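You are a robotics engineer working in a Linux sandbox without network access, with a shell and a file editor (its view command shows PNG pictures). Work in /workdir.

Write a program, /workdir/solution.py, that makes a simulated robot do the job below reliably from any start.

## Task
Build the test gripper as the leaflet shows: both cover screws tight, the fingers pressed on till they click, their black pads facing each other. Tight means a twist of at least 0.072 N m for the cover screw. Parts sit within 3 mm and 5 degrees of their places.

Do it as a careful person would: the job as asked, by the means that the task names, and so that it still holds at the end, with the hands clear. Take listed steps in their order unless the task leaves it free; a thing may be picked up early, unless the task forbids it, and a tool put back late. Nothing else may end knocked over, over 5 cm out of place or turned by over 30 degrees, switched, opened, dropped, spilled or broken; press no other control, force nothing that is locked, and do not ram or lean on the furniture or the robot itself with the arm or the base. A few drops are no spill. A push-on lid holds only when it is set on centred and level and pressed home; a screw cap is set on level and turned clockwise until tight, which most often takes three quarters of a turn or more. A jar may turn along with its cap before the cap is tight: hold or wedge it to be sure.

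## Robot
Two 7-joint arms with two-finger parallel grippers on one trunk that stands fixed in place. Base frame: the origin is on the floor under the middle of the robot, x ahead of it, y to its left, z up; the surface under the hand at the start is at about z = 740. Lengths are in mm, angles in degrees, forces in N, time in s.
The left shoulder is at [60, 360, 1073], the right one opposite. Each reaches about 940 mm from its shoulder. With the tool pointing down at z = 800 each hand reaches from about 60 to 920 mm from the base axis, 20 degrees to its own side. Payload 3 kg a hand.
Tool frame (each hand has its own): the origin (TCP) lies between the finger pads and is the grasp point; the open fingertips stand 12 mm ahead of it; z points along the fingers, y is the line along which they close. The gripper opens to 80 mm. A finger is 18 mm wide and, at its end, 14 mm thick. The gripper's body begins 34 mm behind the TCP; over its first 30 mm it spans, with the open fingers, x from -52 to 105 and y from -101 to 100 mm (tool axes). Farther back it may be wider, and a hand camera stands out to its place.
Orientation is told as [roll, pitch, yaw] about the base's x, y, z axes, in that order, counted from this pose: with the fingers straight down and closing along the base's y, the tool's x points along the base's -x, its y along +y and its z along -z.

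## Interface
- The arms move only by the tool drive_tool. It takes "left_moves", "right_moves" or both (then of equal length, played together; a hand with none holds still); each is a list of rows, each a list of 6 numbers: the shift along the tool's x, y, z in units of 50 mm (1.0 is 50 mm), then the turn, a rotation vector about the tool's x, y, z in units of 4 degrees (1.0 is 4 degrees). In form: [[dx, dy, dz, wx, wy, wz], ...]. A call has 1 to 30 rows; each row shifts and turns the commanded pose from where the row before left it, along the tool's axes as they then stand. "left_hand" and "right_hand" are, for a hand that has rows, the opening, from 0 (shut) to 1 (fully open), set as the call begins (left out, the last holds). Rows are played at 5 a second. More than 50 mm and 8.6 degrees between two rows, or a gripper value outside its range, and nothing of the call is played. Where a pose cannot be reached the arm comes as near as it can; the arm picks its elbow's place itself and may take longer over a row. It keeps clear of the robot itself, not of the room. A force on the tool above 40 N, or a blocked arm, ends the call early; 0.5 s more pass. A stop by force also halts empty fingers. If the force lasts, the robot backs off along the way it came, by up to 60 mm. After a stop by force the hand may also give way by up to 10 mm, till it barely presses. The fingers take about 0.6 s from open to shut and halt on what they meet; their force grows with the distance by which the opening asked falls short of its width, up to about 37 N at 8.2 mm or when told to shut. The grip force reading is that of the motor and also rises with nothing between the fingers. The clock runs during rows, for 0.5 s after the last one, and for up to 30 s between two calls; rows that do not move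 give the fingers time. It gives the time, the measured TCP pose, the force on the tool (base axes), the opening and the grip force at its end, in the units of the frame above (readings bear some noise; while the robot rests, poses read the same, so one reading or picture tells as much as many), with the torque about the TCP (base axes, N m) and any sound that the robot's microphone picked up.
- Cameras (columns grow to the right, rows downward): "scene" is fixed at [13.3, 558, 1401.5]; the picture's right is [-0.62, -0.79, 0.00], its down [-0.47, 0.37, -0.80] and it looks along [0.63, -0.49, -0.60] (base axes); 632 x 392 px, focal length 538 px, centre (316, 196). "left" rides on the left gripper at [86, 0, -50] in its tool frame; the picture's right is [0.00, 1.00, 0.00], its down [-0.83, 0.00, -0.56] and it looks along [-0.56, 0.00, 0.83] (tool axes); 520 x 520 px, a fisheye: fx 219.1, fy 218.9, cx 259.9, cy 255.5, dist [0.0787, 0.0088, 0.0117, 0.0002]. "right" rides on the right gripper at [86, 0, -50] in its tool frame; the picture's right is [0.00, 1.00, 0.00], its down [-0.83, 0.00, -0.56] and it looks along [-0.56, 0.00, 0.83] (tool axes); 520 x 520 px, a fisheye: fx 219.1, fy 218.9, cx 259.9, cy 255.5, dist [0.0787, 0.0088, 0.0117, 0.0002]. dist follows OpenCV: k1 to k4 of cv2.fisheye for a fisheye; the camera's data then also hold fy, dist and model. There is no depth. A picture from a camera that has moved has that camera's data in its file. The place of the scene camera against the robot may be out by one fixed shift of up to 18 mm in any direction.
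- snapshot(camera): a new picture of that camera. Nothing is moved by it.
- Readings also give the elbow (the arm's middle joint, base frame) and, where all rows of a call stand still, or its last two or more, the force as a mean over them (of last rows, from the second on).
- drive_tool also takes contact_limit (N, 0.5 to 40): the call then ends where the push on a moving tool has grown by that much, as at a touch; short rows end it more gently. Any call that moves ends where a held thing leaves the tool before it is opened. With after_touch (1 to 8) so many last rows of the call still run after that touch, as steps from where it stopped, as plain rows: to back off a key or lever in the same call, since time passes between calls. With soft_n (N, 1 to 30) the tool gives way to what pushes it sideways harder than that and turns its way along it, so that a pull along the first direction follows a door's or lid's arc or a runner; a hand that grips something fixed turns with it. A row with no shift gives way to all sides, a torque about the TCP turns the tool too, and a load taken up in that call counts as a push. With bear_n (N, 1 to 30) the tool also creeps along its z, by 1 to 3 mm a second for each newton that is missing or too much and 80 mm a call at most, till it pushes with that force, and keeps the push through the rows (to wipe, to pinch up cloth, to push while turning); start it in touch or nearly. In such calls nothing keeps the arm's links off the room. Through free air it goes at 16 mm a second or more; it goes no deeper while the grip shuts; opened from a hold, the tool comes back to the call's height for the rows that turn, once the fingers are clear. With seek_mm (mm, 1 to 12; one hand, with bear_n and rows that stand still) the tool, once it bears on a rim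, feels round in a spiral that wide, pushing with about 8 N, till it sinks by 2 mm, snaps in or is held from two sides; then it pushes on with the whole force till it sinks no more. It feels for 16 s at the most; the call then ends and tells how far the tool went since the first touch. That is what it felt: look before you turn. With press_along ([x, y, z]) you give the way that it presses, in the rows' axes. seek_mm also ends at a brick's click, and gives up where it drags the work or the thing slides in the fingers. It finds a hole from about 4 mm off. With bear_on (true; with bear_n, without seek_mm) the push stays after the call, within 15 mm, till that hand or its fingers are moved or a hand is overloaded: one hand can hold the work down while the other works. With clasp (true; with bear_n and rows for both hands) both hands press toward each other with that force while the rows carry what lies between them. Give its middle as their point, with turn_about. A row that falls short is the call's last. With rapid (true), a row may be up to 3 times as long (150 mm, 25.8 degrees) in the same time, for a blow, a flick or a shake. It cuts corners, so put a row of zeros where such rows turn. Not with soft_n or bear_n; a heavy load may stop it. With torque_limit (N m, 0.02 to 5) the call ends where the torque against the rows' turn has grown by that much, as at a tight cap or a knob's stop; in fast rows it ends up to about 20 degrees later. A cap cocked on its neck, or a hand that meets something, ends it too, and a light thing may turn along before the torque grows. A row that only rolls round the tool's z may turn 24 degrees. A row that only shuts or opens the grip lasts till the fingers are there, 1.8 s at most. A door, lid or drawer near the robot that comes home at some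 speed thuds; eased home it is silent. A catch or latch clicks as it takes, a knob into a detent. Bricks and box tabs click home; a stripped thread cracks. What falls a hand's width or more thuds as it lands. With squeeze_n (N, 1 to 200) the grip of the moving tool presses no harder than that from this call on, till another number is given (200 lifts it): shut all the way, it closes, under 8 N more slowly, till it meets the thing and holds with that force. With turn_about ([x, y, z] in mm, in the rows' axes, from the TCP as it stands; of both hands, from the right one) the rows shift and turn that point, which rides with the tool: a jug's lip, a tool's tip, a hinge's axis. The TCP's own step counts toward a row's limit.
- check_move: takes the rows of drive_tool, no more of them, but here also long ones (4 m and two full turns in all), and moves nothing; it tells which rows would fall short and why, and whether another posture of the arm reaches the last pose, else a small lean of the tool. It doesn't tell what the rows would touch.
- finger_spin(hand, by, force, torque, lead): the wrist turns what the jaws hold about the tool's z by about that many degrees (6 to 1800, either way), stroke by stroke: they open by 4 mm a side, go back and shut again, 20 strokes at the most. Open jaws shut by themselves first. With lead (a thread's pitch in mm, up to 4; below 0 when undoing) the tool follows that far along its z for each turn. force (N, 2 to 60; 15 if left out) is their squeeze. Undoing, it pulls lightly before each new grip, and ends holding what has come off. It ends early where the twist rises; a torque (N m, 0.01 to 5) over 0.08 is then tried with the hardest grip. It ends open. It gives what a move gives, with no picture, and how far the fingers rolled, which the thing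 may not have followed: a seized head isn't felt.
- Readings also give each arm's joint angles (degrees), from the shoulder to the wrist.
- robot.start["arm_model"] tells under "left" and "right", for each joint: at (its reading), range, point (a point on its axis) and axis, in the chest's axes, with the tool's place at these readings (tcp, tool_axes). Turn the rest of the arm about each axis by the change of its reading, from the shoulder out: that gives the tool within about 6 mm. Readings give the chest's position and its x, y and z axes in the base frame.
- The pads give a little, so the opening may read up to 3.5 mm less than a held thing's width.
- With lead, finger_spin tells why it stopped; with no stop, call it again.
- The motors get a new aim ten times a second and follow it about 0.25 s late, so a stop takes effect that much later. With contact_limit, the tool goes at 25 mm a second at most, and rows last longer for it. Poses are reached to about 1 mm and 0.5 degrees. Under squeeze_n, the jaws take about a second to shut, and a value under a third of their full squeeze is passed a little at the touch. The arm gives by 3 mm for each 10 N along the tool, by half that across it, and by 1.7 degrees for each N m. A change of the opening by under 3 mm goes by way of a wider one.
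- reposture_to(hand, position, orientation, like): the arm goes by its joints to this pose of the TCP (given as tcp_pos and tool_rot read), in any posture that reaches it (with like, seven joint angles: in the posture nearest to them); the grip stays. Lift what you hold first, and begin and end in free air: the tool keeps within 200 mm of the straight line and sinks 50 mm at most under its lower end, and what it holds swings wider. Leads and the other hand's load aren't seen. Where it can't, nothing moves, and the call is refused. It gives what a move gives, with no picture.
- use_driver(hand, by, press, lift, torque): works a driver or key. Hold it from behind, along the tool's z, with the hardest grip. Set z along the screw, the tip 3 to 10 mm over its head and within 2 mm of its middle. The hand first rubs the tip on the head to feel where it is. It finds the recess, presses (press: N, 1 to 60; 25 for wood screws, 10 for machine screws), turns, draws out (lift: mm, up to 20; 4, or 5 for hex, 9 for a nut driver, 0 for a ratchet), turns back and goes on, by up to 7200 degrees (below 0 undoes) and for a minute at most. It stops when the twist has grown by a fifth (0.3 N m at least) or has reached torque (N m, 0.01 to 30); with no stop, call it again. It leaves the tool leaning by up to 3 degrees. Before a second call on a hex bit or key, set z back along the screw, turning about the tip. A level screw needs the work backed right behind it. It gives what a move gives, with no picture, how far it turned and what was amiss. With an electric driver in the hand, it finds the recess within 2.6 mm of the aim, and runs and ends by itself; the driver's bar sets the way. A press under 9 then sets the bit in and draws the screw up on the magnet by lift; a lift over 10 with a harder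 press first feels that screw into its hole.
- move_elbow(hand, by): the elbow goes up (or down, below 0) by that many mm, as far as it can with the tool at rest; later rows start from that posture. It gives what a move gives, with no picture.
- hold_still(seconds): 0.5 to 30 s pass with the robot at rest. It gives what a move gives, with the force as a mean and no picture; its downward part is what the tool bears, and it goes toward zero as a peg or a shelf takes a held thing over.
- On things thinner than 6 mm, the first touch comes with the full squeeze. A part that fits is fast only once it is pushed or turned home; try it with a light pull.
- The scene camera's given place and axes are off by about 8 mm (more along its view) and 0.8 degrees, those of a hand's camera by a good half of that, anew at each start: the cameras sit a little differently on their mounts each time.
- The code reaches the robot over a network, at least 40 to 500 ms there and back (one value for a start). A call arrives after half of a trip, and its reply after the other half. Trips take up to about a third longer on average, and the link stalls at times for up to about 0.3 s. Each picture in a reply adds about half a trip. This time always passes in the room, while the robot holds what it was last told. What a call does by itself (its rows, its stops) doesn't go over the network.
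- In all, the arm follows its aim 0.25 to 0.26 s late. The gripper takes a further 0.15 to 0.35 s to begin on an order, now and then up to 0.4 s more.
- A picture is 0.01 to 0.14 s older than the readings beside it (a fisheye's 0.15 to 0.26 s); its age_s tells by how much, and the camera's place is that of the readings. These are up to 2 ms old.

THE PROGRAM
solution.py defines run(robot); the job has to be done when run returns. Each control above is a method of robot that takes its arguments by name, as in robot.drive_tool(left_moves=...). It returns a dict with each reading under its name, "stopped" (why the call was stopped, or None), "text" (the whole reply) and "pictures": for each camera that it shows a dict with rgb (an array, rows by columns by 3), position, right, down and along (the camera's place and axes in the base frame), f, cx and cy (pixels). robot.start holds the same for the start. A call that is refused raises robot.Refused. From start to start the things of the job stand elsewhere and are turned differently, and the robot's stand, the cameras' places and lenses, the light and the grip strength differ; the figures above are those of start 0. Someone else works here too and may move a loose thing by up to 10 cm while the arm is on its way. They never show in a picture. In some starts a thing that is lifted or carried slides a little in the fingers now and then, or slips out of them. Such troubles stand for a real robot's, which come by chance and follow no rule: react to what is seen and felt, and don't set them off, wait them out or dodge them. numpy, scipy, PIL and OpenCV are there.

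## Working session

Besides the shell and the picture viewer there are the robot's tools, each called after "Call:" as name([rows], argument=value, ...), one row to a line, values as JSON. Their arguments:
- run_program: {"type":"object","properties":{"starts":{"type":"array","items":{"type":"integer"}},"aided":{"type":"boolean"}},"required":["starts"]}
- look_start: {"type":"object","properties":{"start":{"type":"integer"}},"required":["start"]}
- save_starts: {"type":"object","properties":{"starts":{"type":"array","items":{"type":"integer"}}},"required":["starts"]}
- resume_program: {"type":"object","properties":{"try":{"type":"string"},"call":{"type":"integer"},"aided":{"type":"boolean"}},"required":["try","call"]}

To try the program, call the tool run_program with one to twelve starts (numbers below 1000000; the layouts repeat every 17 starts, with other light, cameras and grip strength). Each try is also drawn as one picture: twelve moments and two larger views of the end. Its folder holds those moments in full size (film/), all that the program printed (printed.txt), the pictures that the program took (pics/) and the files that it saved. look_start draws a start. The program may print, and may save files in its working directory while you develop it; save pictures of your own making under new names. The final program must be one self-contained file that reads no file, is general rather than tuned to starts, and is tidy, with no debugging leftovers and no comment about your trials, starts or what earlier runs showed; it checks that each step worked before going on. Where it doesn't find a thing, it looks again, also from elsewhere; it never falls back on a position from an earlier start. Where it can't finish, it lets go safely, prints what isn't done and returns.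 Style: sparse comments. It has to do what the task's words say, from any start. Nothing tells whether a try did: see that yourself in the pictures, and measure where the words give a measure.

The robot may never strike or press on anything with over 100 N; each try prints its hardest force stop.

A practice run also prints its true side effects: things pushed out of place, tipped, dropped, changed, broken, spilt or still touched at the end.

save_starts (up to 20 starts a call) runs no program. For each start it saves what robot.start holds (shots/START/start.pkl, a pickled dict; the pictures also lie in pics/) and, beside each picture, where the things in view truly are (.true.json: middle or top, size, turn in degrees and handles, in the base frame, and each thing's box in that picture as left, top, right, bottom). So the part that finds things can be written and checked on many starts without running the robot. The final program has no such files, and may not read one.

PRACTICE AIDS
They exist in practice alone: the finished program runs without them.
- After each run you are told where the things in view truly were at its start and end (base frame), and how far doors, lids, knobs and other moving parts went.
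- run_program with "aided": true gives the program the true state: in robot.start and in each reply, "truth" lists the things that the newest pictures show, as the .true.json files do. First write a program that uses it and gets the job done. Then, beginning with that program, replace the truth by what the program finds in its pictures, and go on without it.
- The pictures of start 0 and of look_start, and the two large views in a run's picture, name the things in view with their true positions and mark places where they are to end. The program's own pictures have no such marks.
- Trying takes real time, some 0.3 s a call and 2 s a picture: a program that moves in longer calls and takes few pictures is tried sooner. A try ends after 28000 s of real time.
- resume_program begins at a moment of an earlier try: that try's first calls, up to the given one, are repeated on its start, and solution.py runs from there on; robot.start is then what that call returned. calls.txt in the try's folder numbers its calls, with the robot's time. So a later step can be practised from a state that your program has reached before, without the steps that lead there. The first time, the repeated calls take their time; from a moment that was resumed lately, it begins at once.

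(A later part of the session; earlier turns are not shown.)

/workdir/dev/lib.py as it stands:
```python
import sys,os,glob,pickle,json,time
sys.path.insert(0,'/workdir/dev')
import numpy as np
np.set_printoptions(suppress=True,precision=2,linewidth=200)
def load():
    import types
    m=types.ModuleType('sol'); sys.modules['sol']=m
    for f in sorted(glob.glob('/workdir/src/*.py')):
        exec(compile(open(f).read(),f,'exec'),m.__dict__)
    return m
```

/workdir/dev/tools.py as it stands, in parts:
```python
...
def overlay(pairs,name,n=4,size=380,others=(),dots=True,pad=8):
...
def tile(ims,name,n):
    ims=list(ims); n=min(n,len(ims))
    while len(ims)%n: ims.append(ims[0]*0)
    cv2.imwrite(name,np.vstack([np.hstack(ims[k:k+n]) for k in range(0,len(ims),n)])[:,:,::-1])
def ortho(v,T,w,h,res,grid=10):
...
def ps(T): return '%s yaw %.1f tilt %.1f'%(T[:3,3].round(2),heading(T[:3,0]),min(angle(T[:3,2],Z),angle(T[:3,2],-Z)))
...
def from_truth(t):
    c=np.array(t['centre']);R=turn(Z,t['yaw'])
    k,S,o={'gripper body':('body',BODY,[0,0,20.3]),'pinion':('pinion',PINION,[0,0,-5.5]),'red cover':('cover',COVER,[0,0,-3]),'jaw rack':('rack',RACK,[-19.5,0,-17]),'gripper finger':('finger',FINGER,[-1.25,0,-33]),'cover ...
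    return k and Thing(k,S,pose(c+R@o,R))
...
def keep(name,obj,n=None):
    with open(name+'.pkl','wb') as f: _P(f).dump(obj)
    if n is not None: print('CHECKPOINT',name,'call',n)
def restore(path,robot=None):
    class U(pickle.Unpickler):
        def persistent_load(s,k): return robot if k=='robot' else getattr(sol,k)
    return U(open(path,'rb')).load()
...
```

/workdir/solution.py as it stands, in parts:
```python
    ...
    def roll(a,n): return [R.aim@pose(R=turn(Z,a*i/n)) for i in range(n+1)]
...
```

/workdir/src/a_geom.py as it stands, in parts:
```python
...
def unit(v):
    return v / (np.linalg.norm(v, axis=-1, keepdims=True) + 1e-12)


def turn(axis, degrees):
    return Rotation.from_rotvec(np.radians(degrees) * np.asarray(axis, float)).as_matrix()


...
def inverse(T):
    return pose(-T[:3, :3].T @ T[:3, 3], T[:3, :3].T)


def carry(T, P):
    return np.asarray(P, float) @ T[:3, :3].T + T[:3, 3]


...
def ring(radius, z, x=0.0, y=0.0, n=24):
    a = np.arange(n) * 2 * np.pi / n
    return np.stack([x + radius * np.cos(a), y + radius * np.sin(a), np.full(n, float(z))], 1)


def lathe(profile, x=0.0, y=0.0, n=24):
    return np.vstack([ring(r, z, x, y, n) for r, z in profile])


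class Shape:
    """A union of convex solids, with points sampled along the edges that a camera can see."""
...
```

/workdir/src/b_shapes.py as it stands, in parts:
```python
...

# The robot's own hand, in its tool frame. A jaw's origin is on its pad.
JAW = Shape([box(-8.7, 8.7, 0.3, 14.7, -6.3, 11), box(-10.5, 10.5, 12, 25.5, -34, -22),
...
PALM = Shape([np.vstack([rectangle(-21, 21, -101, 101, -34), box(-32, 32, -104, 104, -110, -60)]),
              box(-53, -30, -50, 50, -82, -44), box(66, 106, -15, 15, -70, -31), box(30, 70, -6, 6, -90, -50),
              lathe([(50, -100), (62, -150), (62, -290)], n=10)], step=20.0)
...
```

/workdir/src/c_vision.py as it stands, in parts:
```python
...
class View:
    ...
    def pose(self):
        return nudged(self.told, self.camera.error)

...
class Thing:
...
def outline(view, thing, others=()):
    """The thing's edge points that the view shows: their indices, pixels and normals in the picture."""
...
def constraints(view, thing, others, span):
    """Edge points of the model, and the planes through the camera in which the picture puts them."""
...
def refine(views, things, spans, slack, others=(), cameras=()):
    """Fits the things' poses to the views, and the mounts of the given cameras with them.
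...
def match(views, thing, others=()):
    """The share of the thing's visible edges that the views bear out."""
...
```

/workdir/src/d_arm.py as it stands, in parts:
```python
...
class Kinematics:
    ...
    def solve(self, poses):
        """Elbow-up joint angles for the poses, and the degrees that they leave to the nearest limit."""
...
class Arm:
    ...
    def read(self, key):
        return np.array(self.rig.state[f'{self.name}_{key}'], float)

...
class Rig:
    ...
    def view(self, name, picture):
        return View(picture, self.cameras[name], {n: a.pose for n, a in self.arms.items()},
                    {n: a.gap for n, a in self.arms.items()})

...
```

```bash
cd /workdir
python3 - <<'EOF'
import sys; sys.path.insert(0,'dev')
from tools import *
for s in range(17):
    t=json.load(open(glob.glob('shots/%d/**/*scene*.true.json'%s,recursive=True)[0]))
    t=t if isinstance(t,list) else t.get('things',t)
    d=[x for x in t if 'driver' in x['name']]; b=[x for x in t if 'board' in x['name']]
    print(s,[{k:v for k,v in x.items() if k not in('name','box')} for x in d],[x['centre'] for x in b])
L=pickle.load(open('runs/004_start0/log.pkl','rb')); print(type(L),len(L)); print(type(L[0]), L[0].keys() if hasattr(L[0],'keys') else [type(x) for x in L[0]])
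EOF
sed -n 1,74p dev/base.py | cut -c1-220 | head -50; cat runs/004_start0/solution.py | cut -c1-200
```

```text
0 [{'centre': [470.0, -200.0, 765.0], 'size': [204.0, 34.0, 31.0], 'yaw': -90.0, 'tilt': 0, 'foot_top_z': [750.0, 781.0], 'handles': [[470.0, -144.0, 765.0]]}] [[545.0, -30.0, 749.0]]
1 [{'centre': [479.0, -299.0, 765.0], 'size': [204.0, 34.0, 31.0], 'yaw': -89.0, 'tilt': 0, 'foot_top_z': [750.0, 781.0], 'handles': [[478.0, -242.0, 765.0]]}] [[550.0, -127.0, 749.0]]
2 [{'centre': [478.0, -326.0, 765.0], 'size': [204.0, 34.0, 31.0], 'yaw': -89.0, 'tilt': 0, 'foot_top_z': [750.0, 781.0], 'handles': [[477.0, -270.0, 765.0]]}] [[550.0, -155.0, 749.0]]
3 [{'centre': [457.0, -274.0, 765.0], 'size': [204.0, 34.0, 31.0], 'yaw': -90.0, 'tilt': 0, 'foot_top_z': [750.0, 781.0], 'handles': [[457.0, -218.0, 765.0]]}] [[531.0, -104.0, 749.0]]
4 [{'centre': [637.0, -284.0, 765.0], 'size': [204.0, 34.0, 31.0], 'yaw': -90.0, 'tilt': 0, 'foot_top_z': [750.0, 781.0], 'handles': [[637.0, -227.0, 765.0]]}] []
5 [{'centre': [505.0, -272.0, 765.0], 'size': [204.0, 34.0, 31.0], 'yaw': -91.0, 'tilt': 0, 'foot_top_z': [750.0, 781.0], 'handles': [[506.0, -216.0, 765.0]]}] [[582.0, -103.0, 749.0]]
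6 [{'centre': [579.0, -211.0, 765.0], 'size': [204.0, 34.0, 31.0], 'yaw': -88.0, 'tilt': 0, 'foot_top_z': [750.0, 781.0], 'handles': [[577.0, -155.0, 765.0]]}] [[647.0, -38.0, 749.0]]
7 [{'centre': [420.0, -250.0, 765.0], 'size': [204.0, 34.0, 31.0], 'yaw': -90.0, 'tilt': 0, 'foot_top_z': [750.0, 781.0], 'handles': [[420.0, -193.0, 765.0]]}] [[495.0, -80.0, 749.0]]
8 [{'centre': [470.0, -250.0, 765.0], 'size': [204.0, 34.0, 31.0], 'yaw': -90.0, 'tilt': 0, 'foot_top_z': [750.0, 781.0], 'handles': [[470.0, -193.0, 765.0]]}] [[545.0, -80.0, 749.0]]
9 [{'centre': [413.0, -220.0, 765.0], 'size': [204.0, 34.0, 31.0], 'yaw': -89.0, 'tilt': 0, 'foot_top_z': [750.0, 781.0], 'handles': [[412.0, -164.0, 765.0]]}] [[486.0, -49.0, 749.0]]
10 [{'centre': [570.0, -200.0, 765.0], 'size': [204.0, 34.0, 31.0], 'yaw': -90.0, 'tilt': 0, 'foot_top_z': [750.0, 781.0], 'handles': [[570.0, -143.0, 765.0]]}] [[645.0, -30.0, 749.0]]
11 [{'centre': [532.0, -234.0, 765.0], 'size': [204.0, 34.0, 31.0], 'yaw': -91.0, 'tilt': 0, 'foot_top_z': [750.0, 781.0], 'handles': [[532.0, -178.0, 765.0]]}] [[609.0, -65.0, 749.0]]
12 [{'centre': [505.0, -215.0, 765.0], 'size': [204.0, 34.0, 31.0], 'yaw': -91.0, 'tilt': 0, 'foot_top_z': [750.0, 781.0], 'handles': [[506.0, -159.0, 765.0]]}] [[583.0, -47.0, 749.0]]
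13 [{'centre': [418.0, -195.0, 765.0], 'size': [204.0, 34.0, 31.0], 'yaw': -89.0, 'tilt': 0, 'foot_top_z': [750.0, 781.0], 'handles': [[417.0, -138.0, 765.0]]}] [[490.0, -23.0, 749.0]]
14 [{'centre': [521.0, -245.0, 765.0], 'size': [204.0, 34.0, 31.0], 'yaw': -91.0, 'tilt': 0, 'foot_top_z': [750.0, 781.0], 'handles': [[521.0, -189.0, 765.0]]}] [[597.0, -76.0, 749.0]]
15 [{'centre': [614.0, -211.0, 765.0], 'size': [204.0, 34.0, 31.0], 'yaw': -88.0, 'tilt': 0, 'foot_top_z': [750.0, 781.0], 'handles': [[613.0, -155.0, 765.0]]}] [[684.0, -39.0, 749.0]]
16 [{'centre': [520.0, -200.0, 765.0], 'size': [204.0, 34.0, 31.0], 'yaw': -90.0, 'tilt': 0, 'foot_top_z': [750.0, 781.0], 'handles': [[520.0, -144.0, 765.0]]}] [[595.0, -30.0, 749.0]]
<class 'list'> 60
<class 'tuple'> [<class 'str'>, <class 'str'>, <class 'dict'>, <class 'dict'>]
import numpy as np, cv2, pickle, os, sys, time
from scipy.spatial.transform import Rotation as Rot
R0=np.diag([-1.,1.,-1.])
def rot_of(rpy): return Rot.from_euler('xyz',rpy,degrees=True).as_matrix()@R0
def rpy_of(R): return Rot.from_matrix(R@R0).as_euler('xyz',degrees=True)
def Rz(a): return Rot.from_euler('z',a,degrees=True).as_matrix()
def Ry(a): return Rot.from_euler('y',a,degrees=True).as_matrix()
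def Rx(a): return Rot.from_euler('x',a,degrees=True).as_matrix()
class Bot:
    def __init__(s,robot):
        s.r=robot; s.last=robot.start; s.n=0; s.log=[]
    def pose(s,h): return np.array(s.last[h+'_tcp_pos'],float), rot_of(s.last[h+'_tool_rot'])
    def rows(s,h,p,R,step=45,dstep=8,n=None):
        p0,Ra=s.pose(h)
        rv=Rot.from_matrix(Ra.T@R).as_rotvec()
        n=n or max(1,int(np.ceil(max(np.linalg.norm(p-p0)/step,np.degrees(np.linalg.norm(rv))/dstep))))
        out=[];Rc=Ra
        for i in range(n):
            out.append(list(Rc.T@(p-p0)/n/50)+list(np.degrees(rv)/n/4))
            Rc=Rc@Rot.from_rotvec(rv/n).as_matrix()
        return [[float(v) for v in r] for r in out]
    def go(s,h,p,R=None,grip=None,step=45,dstep=8,n=None,**kw):
        p=np.array(p,float)
        if R is None: R=s.pose(h)[1]
        rows=s.rows(h,p,R,step,dstep,n)
        if grip is not None: kw[h+'_hand']=grip
        while rows:
            s.last=s.r.drive_tool(**{h+'_moves':rows[:30]},**kw); rows=rows[30:]
            if s.last['stopped']: print('stopped',s.last['stopped']); break
        q,Q=s.pose(h)
        print('go',h,p.round(1),'err',(q-p).round(1),np.degrees(Rot.from_matrix(Q@R.T).as_rotvec()).round(1),'F',s.last[h+'_wrist_force'],'gap',s.last[h+'_finger_gap'],'t',s.last['clock'],'pics',list(s.last.get('pictures
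        return s.last
    def snap(s,c,tag=''):
        r=s.r.snapshot(camera=c)
        s.log.append((tag,c,r,s.last))
        return r
    def save(s):
        pickle.dump(s.log,open('log.pkl','wb'))
CAMP=np.array([86.,0,-50]); CAMA=np.array([-0.5621,0,0.827])
def view_pose(target,dist,azim,elev):
    """camera looks at target along azimuth azim, elev degrees below level (90 = straight down)"""
    R=Rz(azim)@Ry(elev-55.8)@R0
    c=np.array(target,float)-dist*(R@CAMA)
    return c-R@CAMP,R
def project(p,P):
    P=np.asarray(P,float); d=P-p['position']
    x=d@p['right'];y=d@p['down'];z=d@p['along']
    if p.get('model')=='fisheye':
        r=np.hypot(x,y)+1e-9; t=np.arctan2(r,z); k=p['dist']; t2=t*t
        td=t*(1+t2*(k[0]+t2*(k[1]+t2*(k[2]+t2*k[3]))))
import sys; sys.path.insert(0,'/workdir/dev')
from base import *
np.set_printoptions(suppress=True,precision=2,linewidth=200)
def run(robot):
    b=Bot(robot)
    b.go('left',[450,450,1050])
    b.go('right',[600,-100,950],R0)
    def look(h,t,d,az,el,tag):
        p,R=view_pose(t,d,az,el)
        if p[2]<835 and tag=='body': p[2]=835
        b.go(h,p,R)
        b.last=robot.hold_still(seconds=0.5)
        b.snap(h,tag)
    for az,el,d in [(0,90,130),(0,60,130),(0,60,200),(-45,70,130),(-80,90,130),(-80,45,130),(0,45,130),(45,70,130),(90,90,130),(90,55,130),(90,75,200),(135,70,130),(180,75,130),(90,40,130),(0,75,250)]
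        look('right',[655,-81,801],d,az,el,'body')
    for az,el in [(-45,60),(0,90),(0,55),(90,55),(90,90)]:
        look('right',[630,-230,764],125,az,el,'cover')
    for y,az,el in ((-270,90,90),(-150,90,90),(-150,0,60),(-200,0,90),(-280,0,60),(-300,90,45)):
        look('right',[470,y,765],130,az,el,'driver')
    b.go('right',[450,-150,900],R0)
    for az,el in [(0,45),(0,90),(90,60),(90,35)]:
        look('right',[430,-98,759],118,az,el,'screw')
    b.go('right',[450,-400,1050],R0)
    b.go('left',[500,300,950],R0)
    for az,el in [(0,90),(0,55),(60,55),(-60,55),(-120,55),(-180,55),(-180,35),(-90,35),(-90,90),(0,35)]:
        look('left',[477,299,765],120,az,el,'rack')
    b.go('left',[550,300,900],R0)
    for az,el in [(-7,85),(-7,55),(-7,35),(83,35),(83,55),(-7,55),(-97,55),(-97,35),(-187,35),(-187,55),(-97,55)]:
        look('left',[645,314,790],125,az,el,'finger')
    b.go('left',[641,150,900],R0)
    for az,el in [(0,85),(20,55),(-70,55),(-70,85),(-160,55),(-160,85)]:
        look('left',[641,140,785],135,az,el,'rack2')
    b.go('left',[690,50,900],rot_of([0,0,-90]))
    for az,el in [(-90,70),(-90,50),(0,70)]:
        look('left',[698,45,760],165,az,el,'pinion')
    b.save()
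    b.go('left',[550,200,950],R0)
    for i in range(4):
        b.last=robot.hold_still(seconds=0.5); r=robot.snapshot(camera='left'); print(b.last['left_tcp_pos'],b.last['left_tool_rot'],r['pictures']['left']['position'],r['pictures']['left']['along']*100
    for i in range(5):
        b.last=robot.drive_tool(left_moves=[[0,0.01,0,0,0,0],[0]*6]); r=robot.snapshot(camera='left'); print(b.last['left_tcp_pos'],b.last['left_tool_rot'],r['pictures']['left']['position'],r['picture
```

```bash
cd /workdir && cat > dev/v4.py <<'EOF'
from tools import *
def views4(tag=None,cams=None):
    st=pickle.load(open('/workdir/shots/0/start.pkl','rb'))
    class Rb: start=st
    rig=Rig(Rb); out=[]
    for tg,c,r,last in pickle.load(open('/workdir/runs/004_start0/log.pkl','rb')):
        rig.state=last; out.append((tg,rig.view(c,r['pictures'][c])))
    return rig,out
EOF
python3 - <<'EOF'
import sys; sys.path.insert(0,'dev')
from v4 import *
rig,V=views4()
body=Thing('body',BODY,pose([655,-81,796],turn(Z,0)))
t=json.load(open(glob.glob('shots/0/**/*scene*.true.json',recursive=True)[0])); t=t if isinstance(t,list) else t['things']
body=[from_truth(x) for x in t if x['name']=='gripper body'][0]
vb=[v for g,v in V if g=='body']
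refine(vb,[body],[8,6,4,3,2,2],[5]*6,cameras=[rig.cameras['right']]); print(ps(body.T),rig.cameras['right'].error)
vd=[v for g,v in V if g=='driver']
keep('dev/driver_views',vd)
T=pose([470,-200,765],turn(Z,-90))
tile([ortho(v,T,230,60,0.16,grid=10) for v in vd[:5]],'pics/d.png',1)
tile([v.rgb[::-1,::-1] for v in vd],'pics/d2.png',3)
EOF
```

```text
[654.88 -81.04 796.06] yaw -179.9 tilt 0.2 [ 0.93  0.93 -5.58  0.    0.    0.  ]
```

View /workdir/pics/d.png

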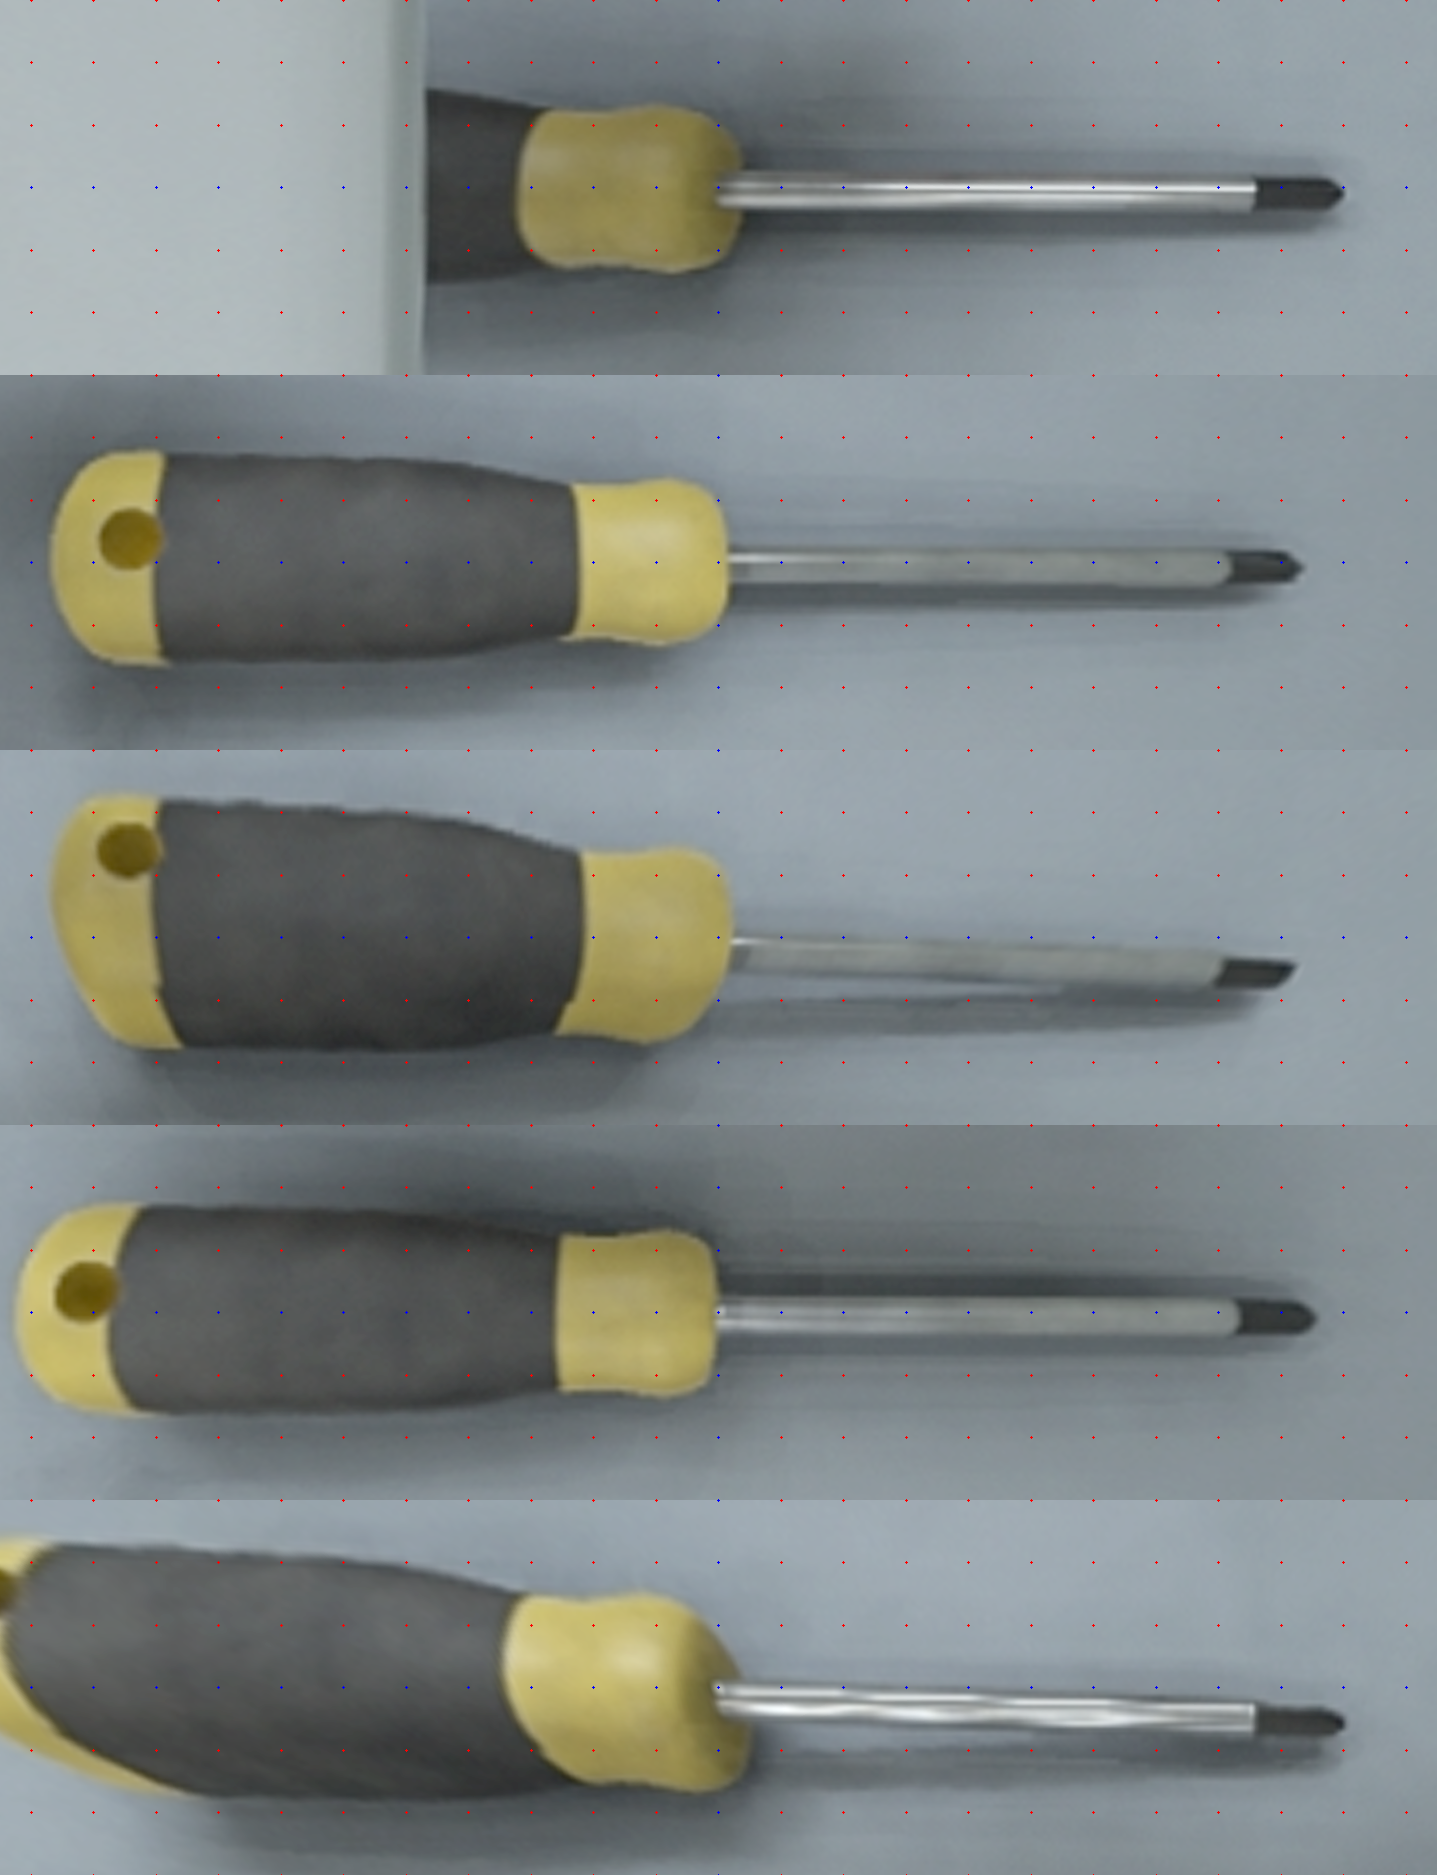

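View /workdir/pics/d2.png

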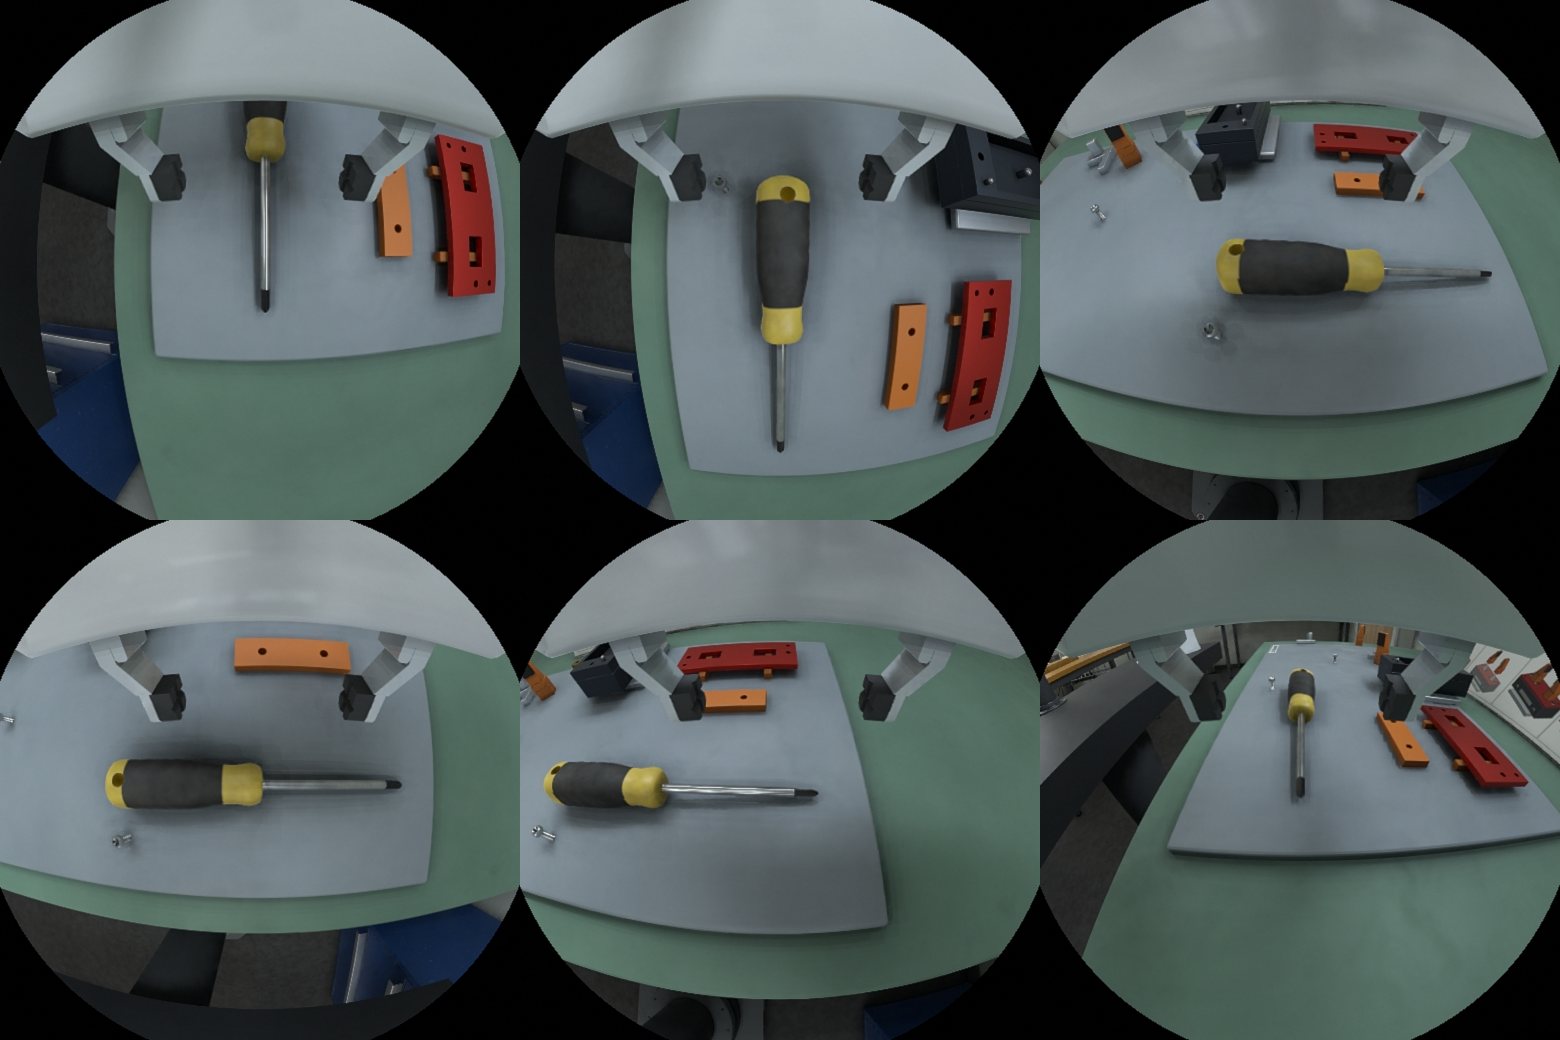

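```bash
cd /workdir && python3 - <<'EOF'
import re
s=open('src/b_shapes.py').read()
s=s.replace('''# The robot's own hand''','''# Screwdriver: the origin is its tip, z runs up its handle.
DRIVER = Shape(
    [lathe([(0.8, 0), (2.9, 4), (2.9, 100)], n=12), lathe([(8.5, 100), (12, 103), (13, 109), (12, 117)], n=16),
     lathe([(12, 117), (12.2, 125)], n=16),
     lathe([(12.2, 125), (15, 141), (15.8, 160), (16.3, 193), (15, 199), (11, 203), (5, 204)], n=16)],
    [(np.array([a, b]), unit((a + b) * (1, 1, 0))) for loop in (ring(12.4, 125, n=16), ring(16.4, 188, n=16))
     for a, b in zip(loop, np.roll(loop, 1, 0))], step=4.0)

# The robot's own hand''')
open('src/b_shapes.py','w').write(s)
EOF
python3 - <<'EOF'
import sys; sys.path.insert(0,'dev')
from tools import *
vd=restore('dev/driver_views.pkl')
d=Thing('driver',DRIVER,pose([470,-298,758],turn(X,-87)))
print(len(DRIVER.points),len(DRIVER.planes))
J=[Thing('palm',PALM,pose(),'right')]
t0=time.time(); refine(vd,[d],[8,6,4,3,2,2],[5]*6,others=J); print(time.time()-t0,d.T,match(vd,d,J),carry(d.T,[0,0,204]))
overlay([(v,d) for v in vd],'pics/d.png',3,600,others=J)
# residual by height
acc={}
for v in vd:
    sh=outline(v,d,J)[0]; P,m,w=constraints(v,d,J,2.5); T=inverse(v.pose)@d.T; C=carry(T,P); r=(C*m).sum(1); mo=m@T[:3,:3]
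    for i,k in enumerate(sh):
        rad=unit(P[i]*[1,1,0]); ax=abs(DRIVER.tangents[k][2])<.2
        acc.setdefault((ax,round(P[i,2]/(1 if ax else 8))*(1 if ax else 8)),[]).append((mo[i]@rad,mo[i][2],r[i],w[i]))
for k in sorted(acc):
    a=np.array(acc[k]); w=a[:,3]/(1+(a[:,2]/.7)**2); x=-np.linalg.solve(a[:,:2].T@(a[:,:2]*w[:,None])+np.eye(2)*.3,a[:,:2].T@(a[:,2]*w)); print(k,len(a),x)
EOF
```

```text
986 192
0.022348642349243164 [[   1.      0.      0.    470.  ]
 [   0.      0.05    1.   -298.  ]
 [   0.     -1.      0.05  758.  ]
 [   0.      0.      0.      1.  ]] 0.0 [470.   -94.28 768.68]Traceback (most recent call last):
  File "<stdin>", line 12, in <module>
TypeError: cannot unpack non-iterable NoneType object
```

View /workdir/pics/d.png

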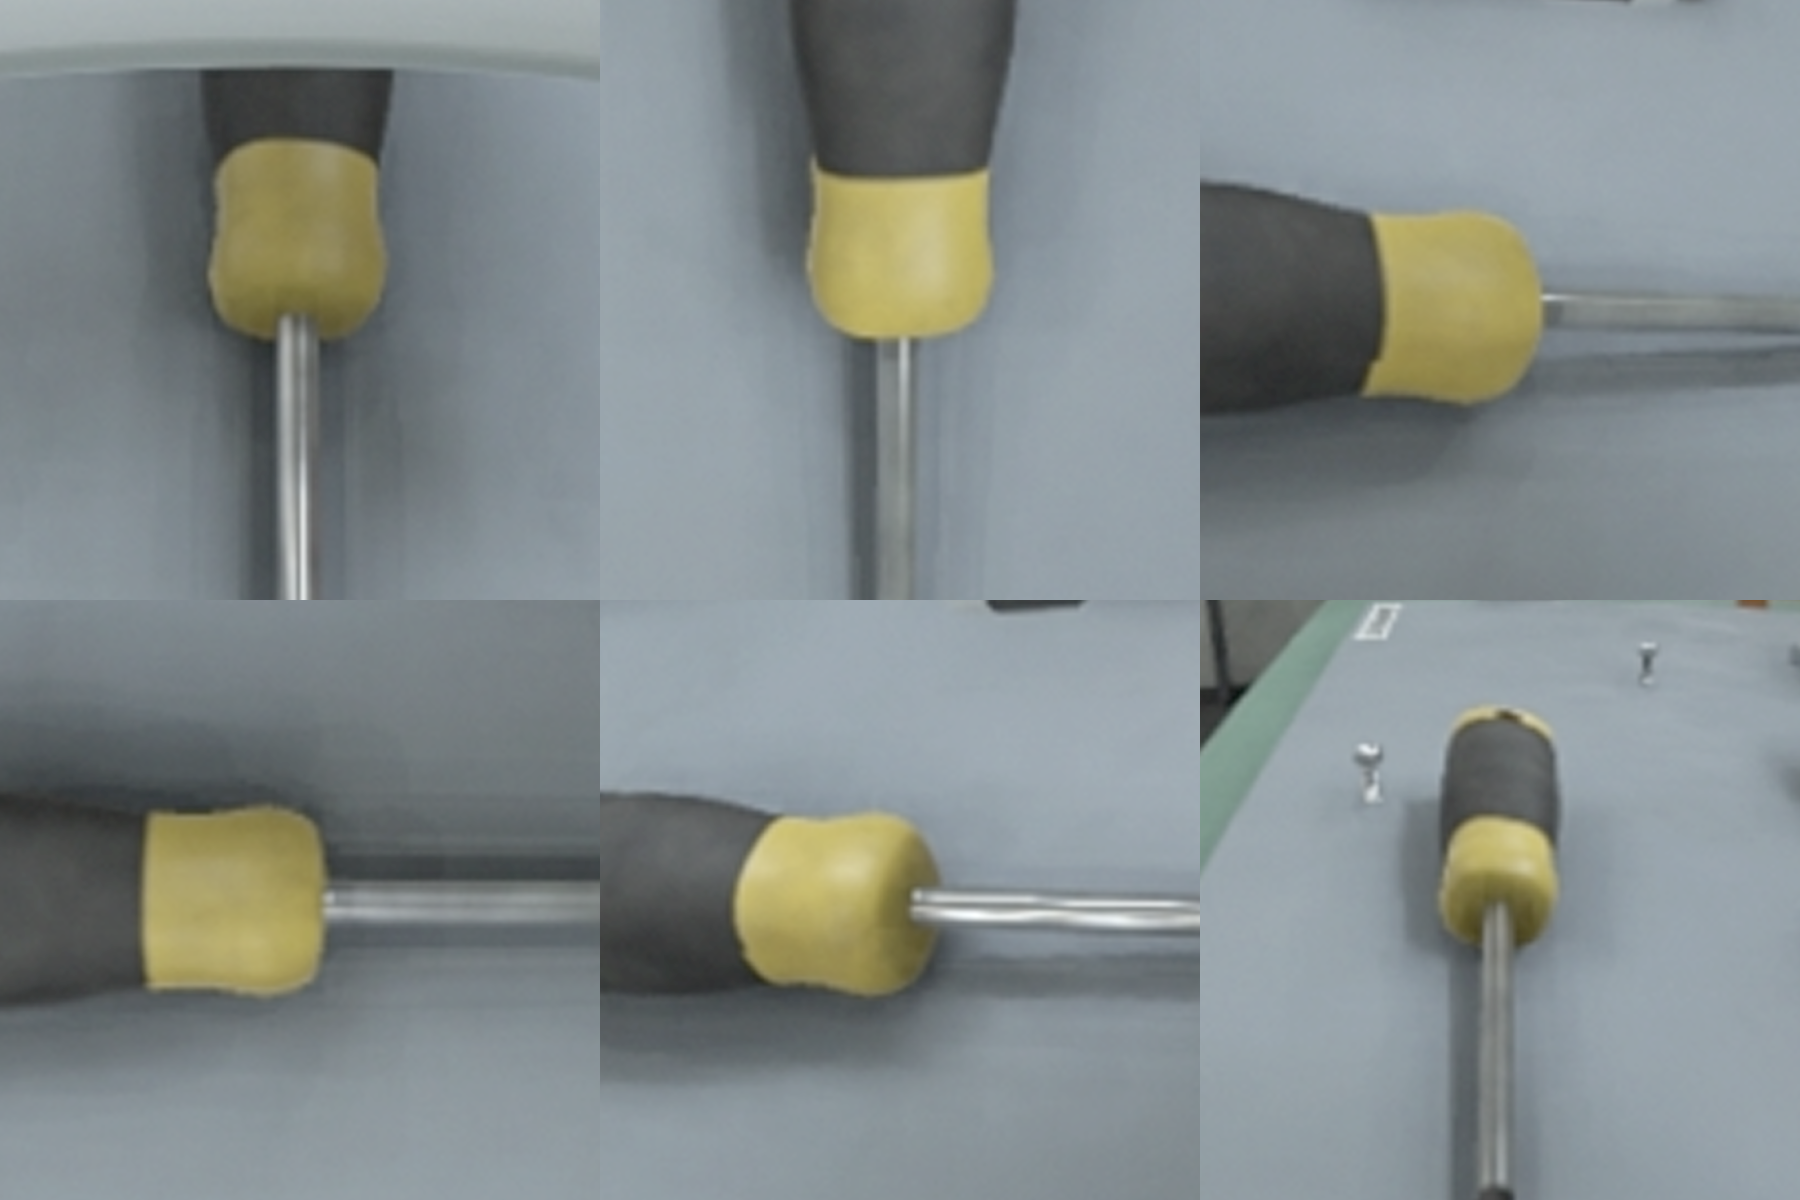

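```bash
cd /workdir && cat > dev/e2.py <<'EOF'
from tools import *
vd=restore('dev/driver_views.pkl')
d=Thing('driver',DRIVER,pose([470,-298,758],turn(X,-87)))
print(len(DRIVER.points),len(DRIVER.planes))
BROW=Shape([box(-21,21,-101,101,-60,-34)],step=20)
J=[Thing('palm',BROW,pose(),'right')]
t0=time.time(); refine(vd,[d],[8,6,4,3,2,2],[5]*6,others=J); print(time.time()-t0,d.T,match(vd,d,J),carry(d.T,[0,0,204]))
overlay([(v,d) for v in vd],'pics/d.png',3,600,others=J)
acc={}
for v in vd:
    sh=outline(v,d,J)[0]; P,m,w=constraints(v,d,J,2.5); T=inverse(v.pose)@d.T; C=carry(T,P); r=(C*m).sum(1); mo=m@T[:3,:3]
    for i,k in enumerate(sh):
        rad=unit(P[i]*[1,1,0]); ax=abs(DRIVER.tangents[k][2])<.2
        acc.setdefault((ax,round(P[i,2]/(1 if ax else 8))*(1 if ax else 8)),[]).append((mo[i]@rad,mo[i][2],r[i],w[i]))
for k in sorted(acc):
    a=np.array(acc[k]); w=a[:,3]/(1+(a[:,2]/.7)**2); x=-np.linalg.solve(a[:,:2].T@(a[:,:2]*w[:,None])+np.eye(2)*.3,a[:,:2].T@(a[:,2]*w)); print(k,len(a),x)
EOF
python3 dev/e2.py
```

```text
986 192
0.11829280853271484 [[   1.     -0.01    0.01  469.1 ]
 [  -0.01    0.05    1.   -300.15]
 [  -0.01   -1.      0.05  757.61]
 [   0.      0.      0.      1.  ]] 0.5700044551399392 [470.65 -96.44 768.33]
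(np.False_, 0) 12 [ 0.33 -0.18]
(np.False_, 8) 24 [-0.07  0.01]
(np.False_, 16) 24 [-0.05  0.  ]
(np.False_, 24) 24 [-0.06  0.  ]
(np.False_, 32) 24 [-0.04  0.  ]
(np.False_, 40) 24 [-0.03  0.  ]
(np.False_, 48) 24 [-0.07  0.  ]
(np.False_, 56) 24 [-0.14  0.  ]
(np.False_, 64) 24 [-0.05  0.  ]
(np.False_, 72) 24 [-0.06 -0.01]
(np.False_, 80) 24 [-0.1  -0.01]
(np.False_, 88) 24 [-0.08 -0.01]
(np.False_, 96) 20 [-0.11 -0.01]
(np.False_, 104) 22 [0.4  0.66]
(np.False_, 112) 24 [0.43 0.05]
(np.False_, 120) 21 [ 0.38 -0.01]
(np.False_, 128) 20 [ 0.09 -0.02]
(np.False_, 136) 22 [ 0.12 -0.04]
(np.False_, 144) 10 [ 0.33 -0.02]
(np.False_, 152) 20 [ 0.5  -0.03]
(np.False_, 160) 20 [ 0.39 -0.01]
(np.False_, 168) 20 [ 0.32 -0.01]
(np.False_, 176) 20 [ 0.29 -0.01]
(np.False_, 184) 20 [ 0.11 -0.01]
(np.False_, 192) 18 [0.27 0.21]
(np.False_, 200) 6 [-0.33 -0.34]
(np.True_, 0) 35 [-0.59 -0.84]
(np.True_, 4) 8 [ 0.06 -0.04]
(np.True_, 100) 76 [-0.42  0.52]
(np.True_, 103) 56 [-0.18 -0.26]
(np.True_, 109) 4 [ 0.31 -0.01]
(np.True_, 117) 81 [1.1  0.16]
(np.True_, 125) 170 [0.06 0.01]
(np.True_, 141) 2 [ 0.56 -0.09]
(np.True_, 188) 70 [ 0.1  -0.96]
(np.True_, 193) 7 [-0.22 -0.02]
(np.True_, 199) 14 [-0.15  0.14]
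(np.True_, 203) 16 [-0.3  -0.88]
```

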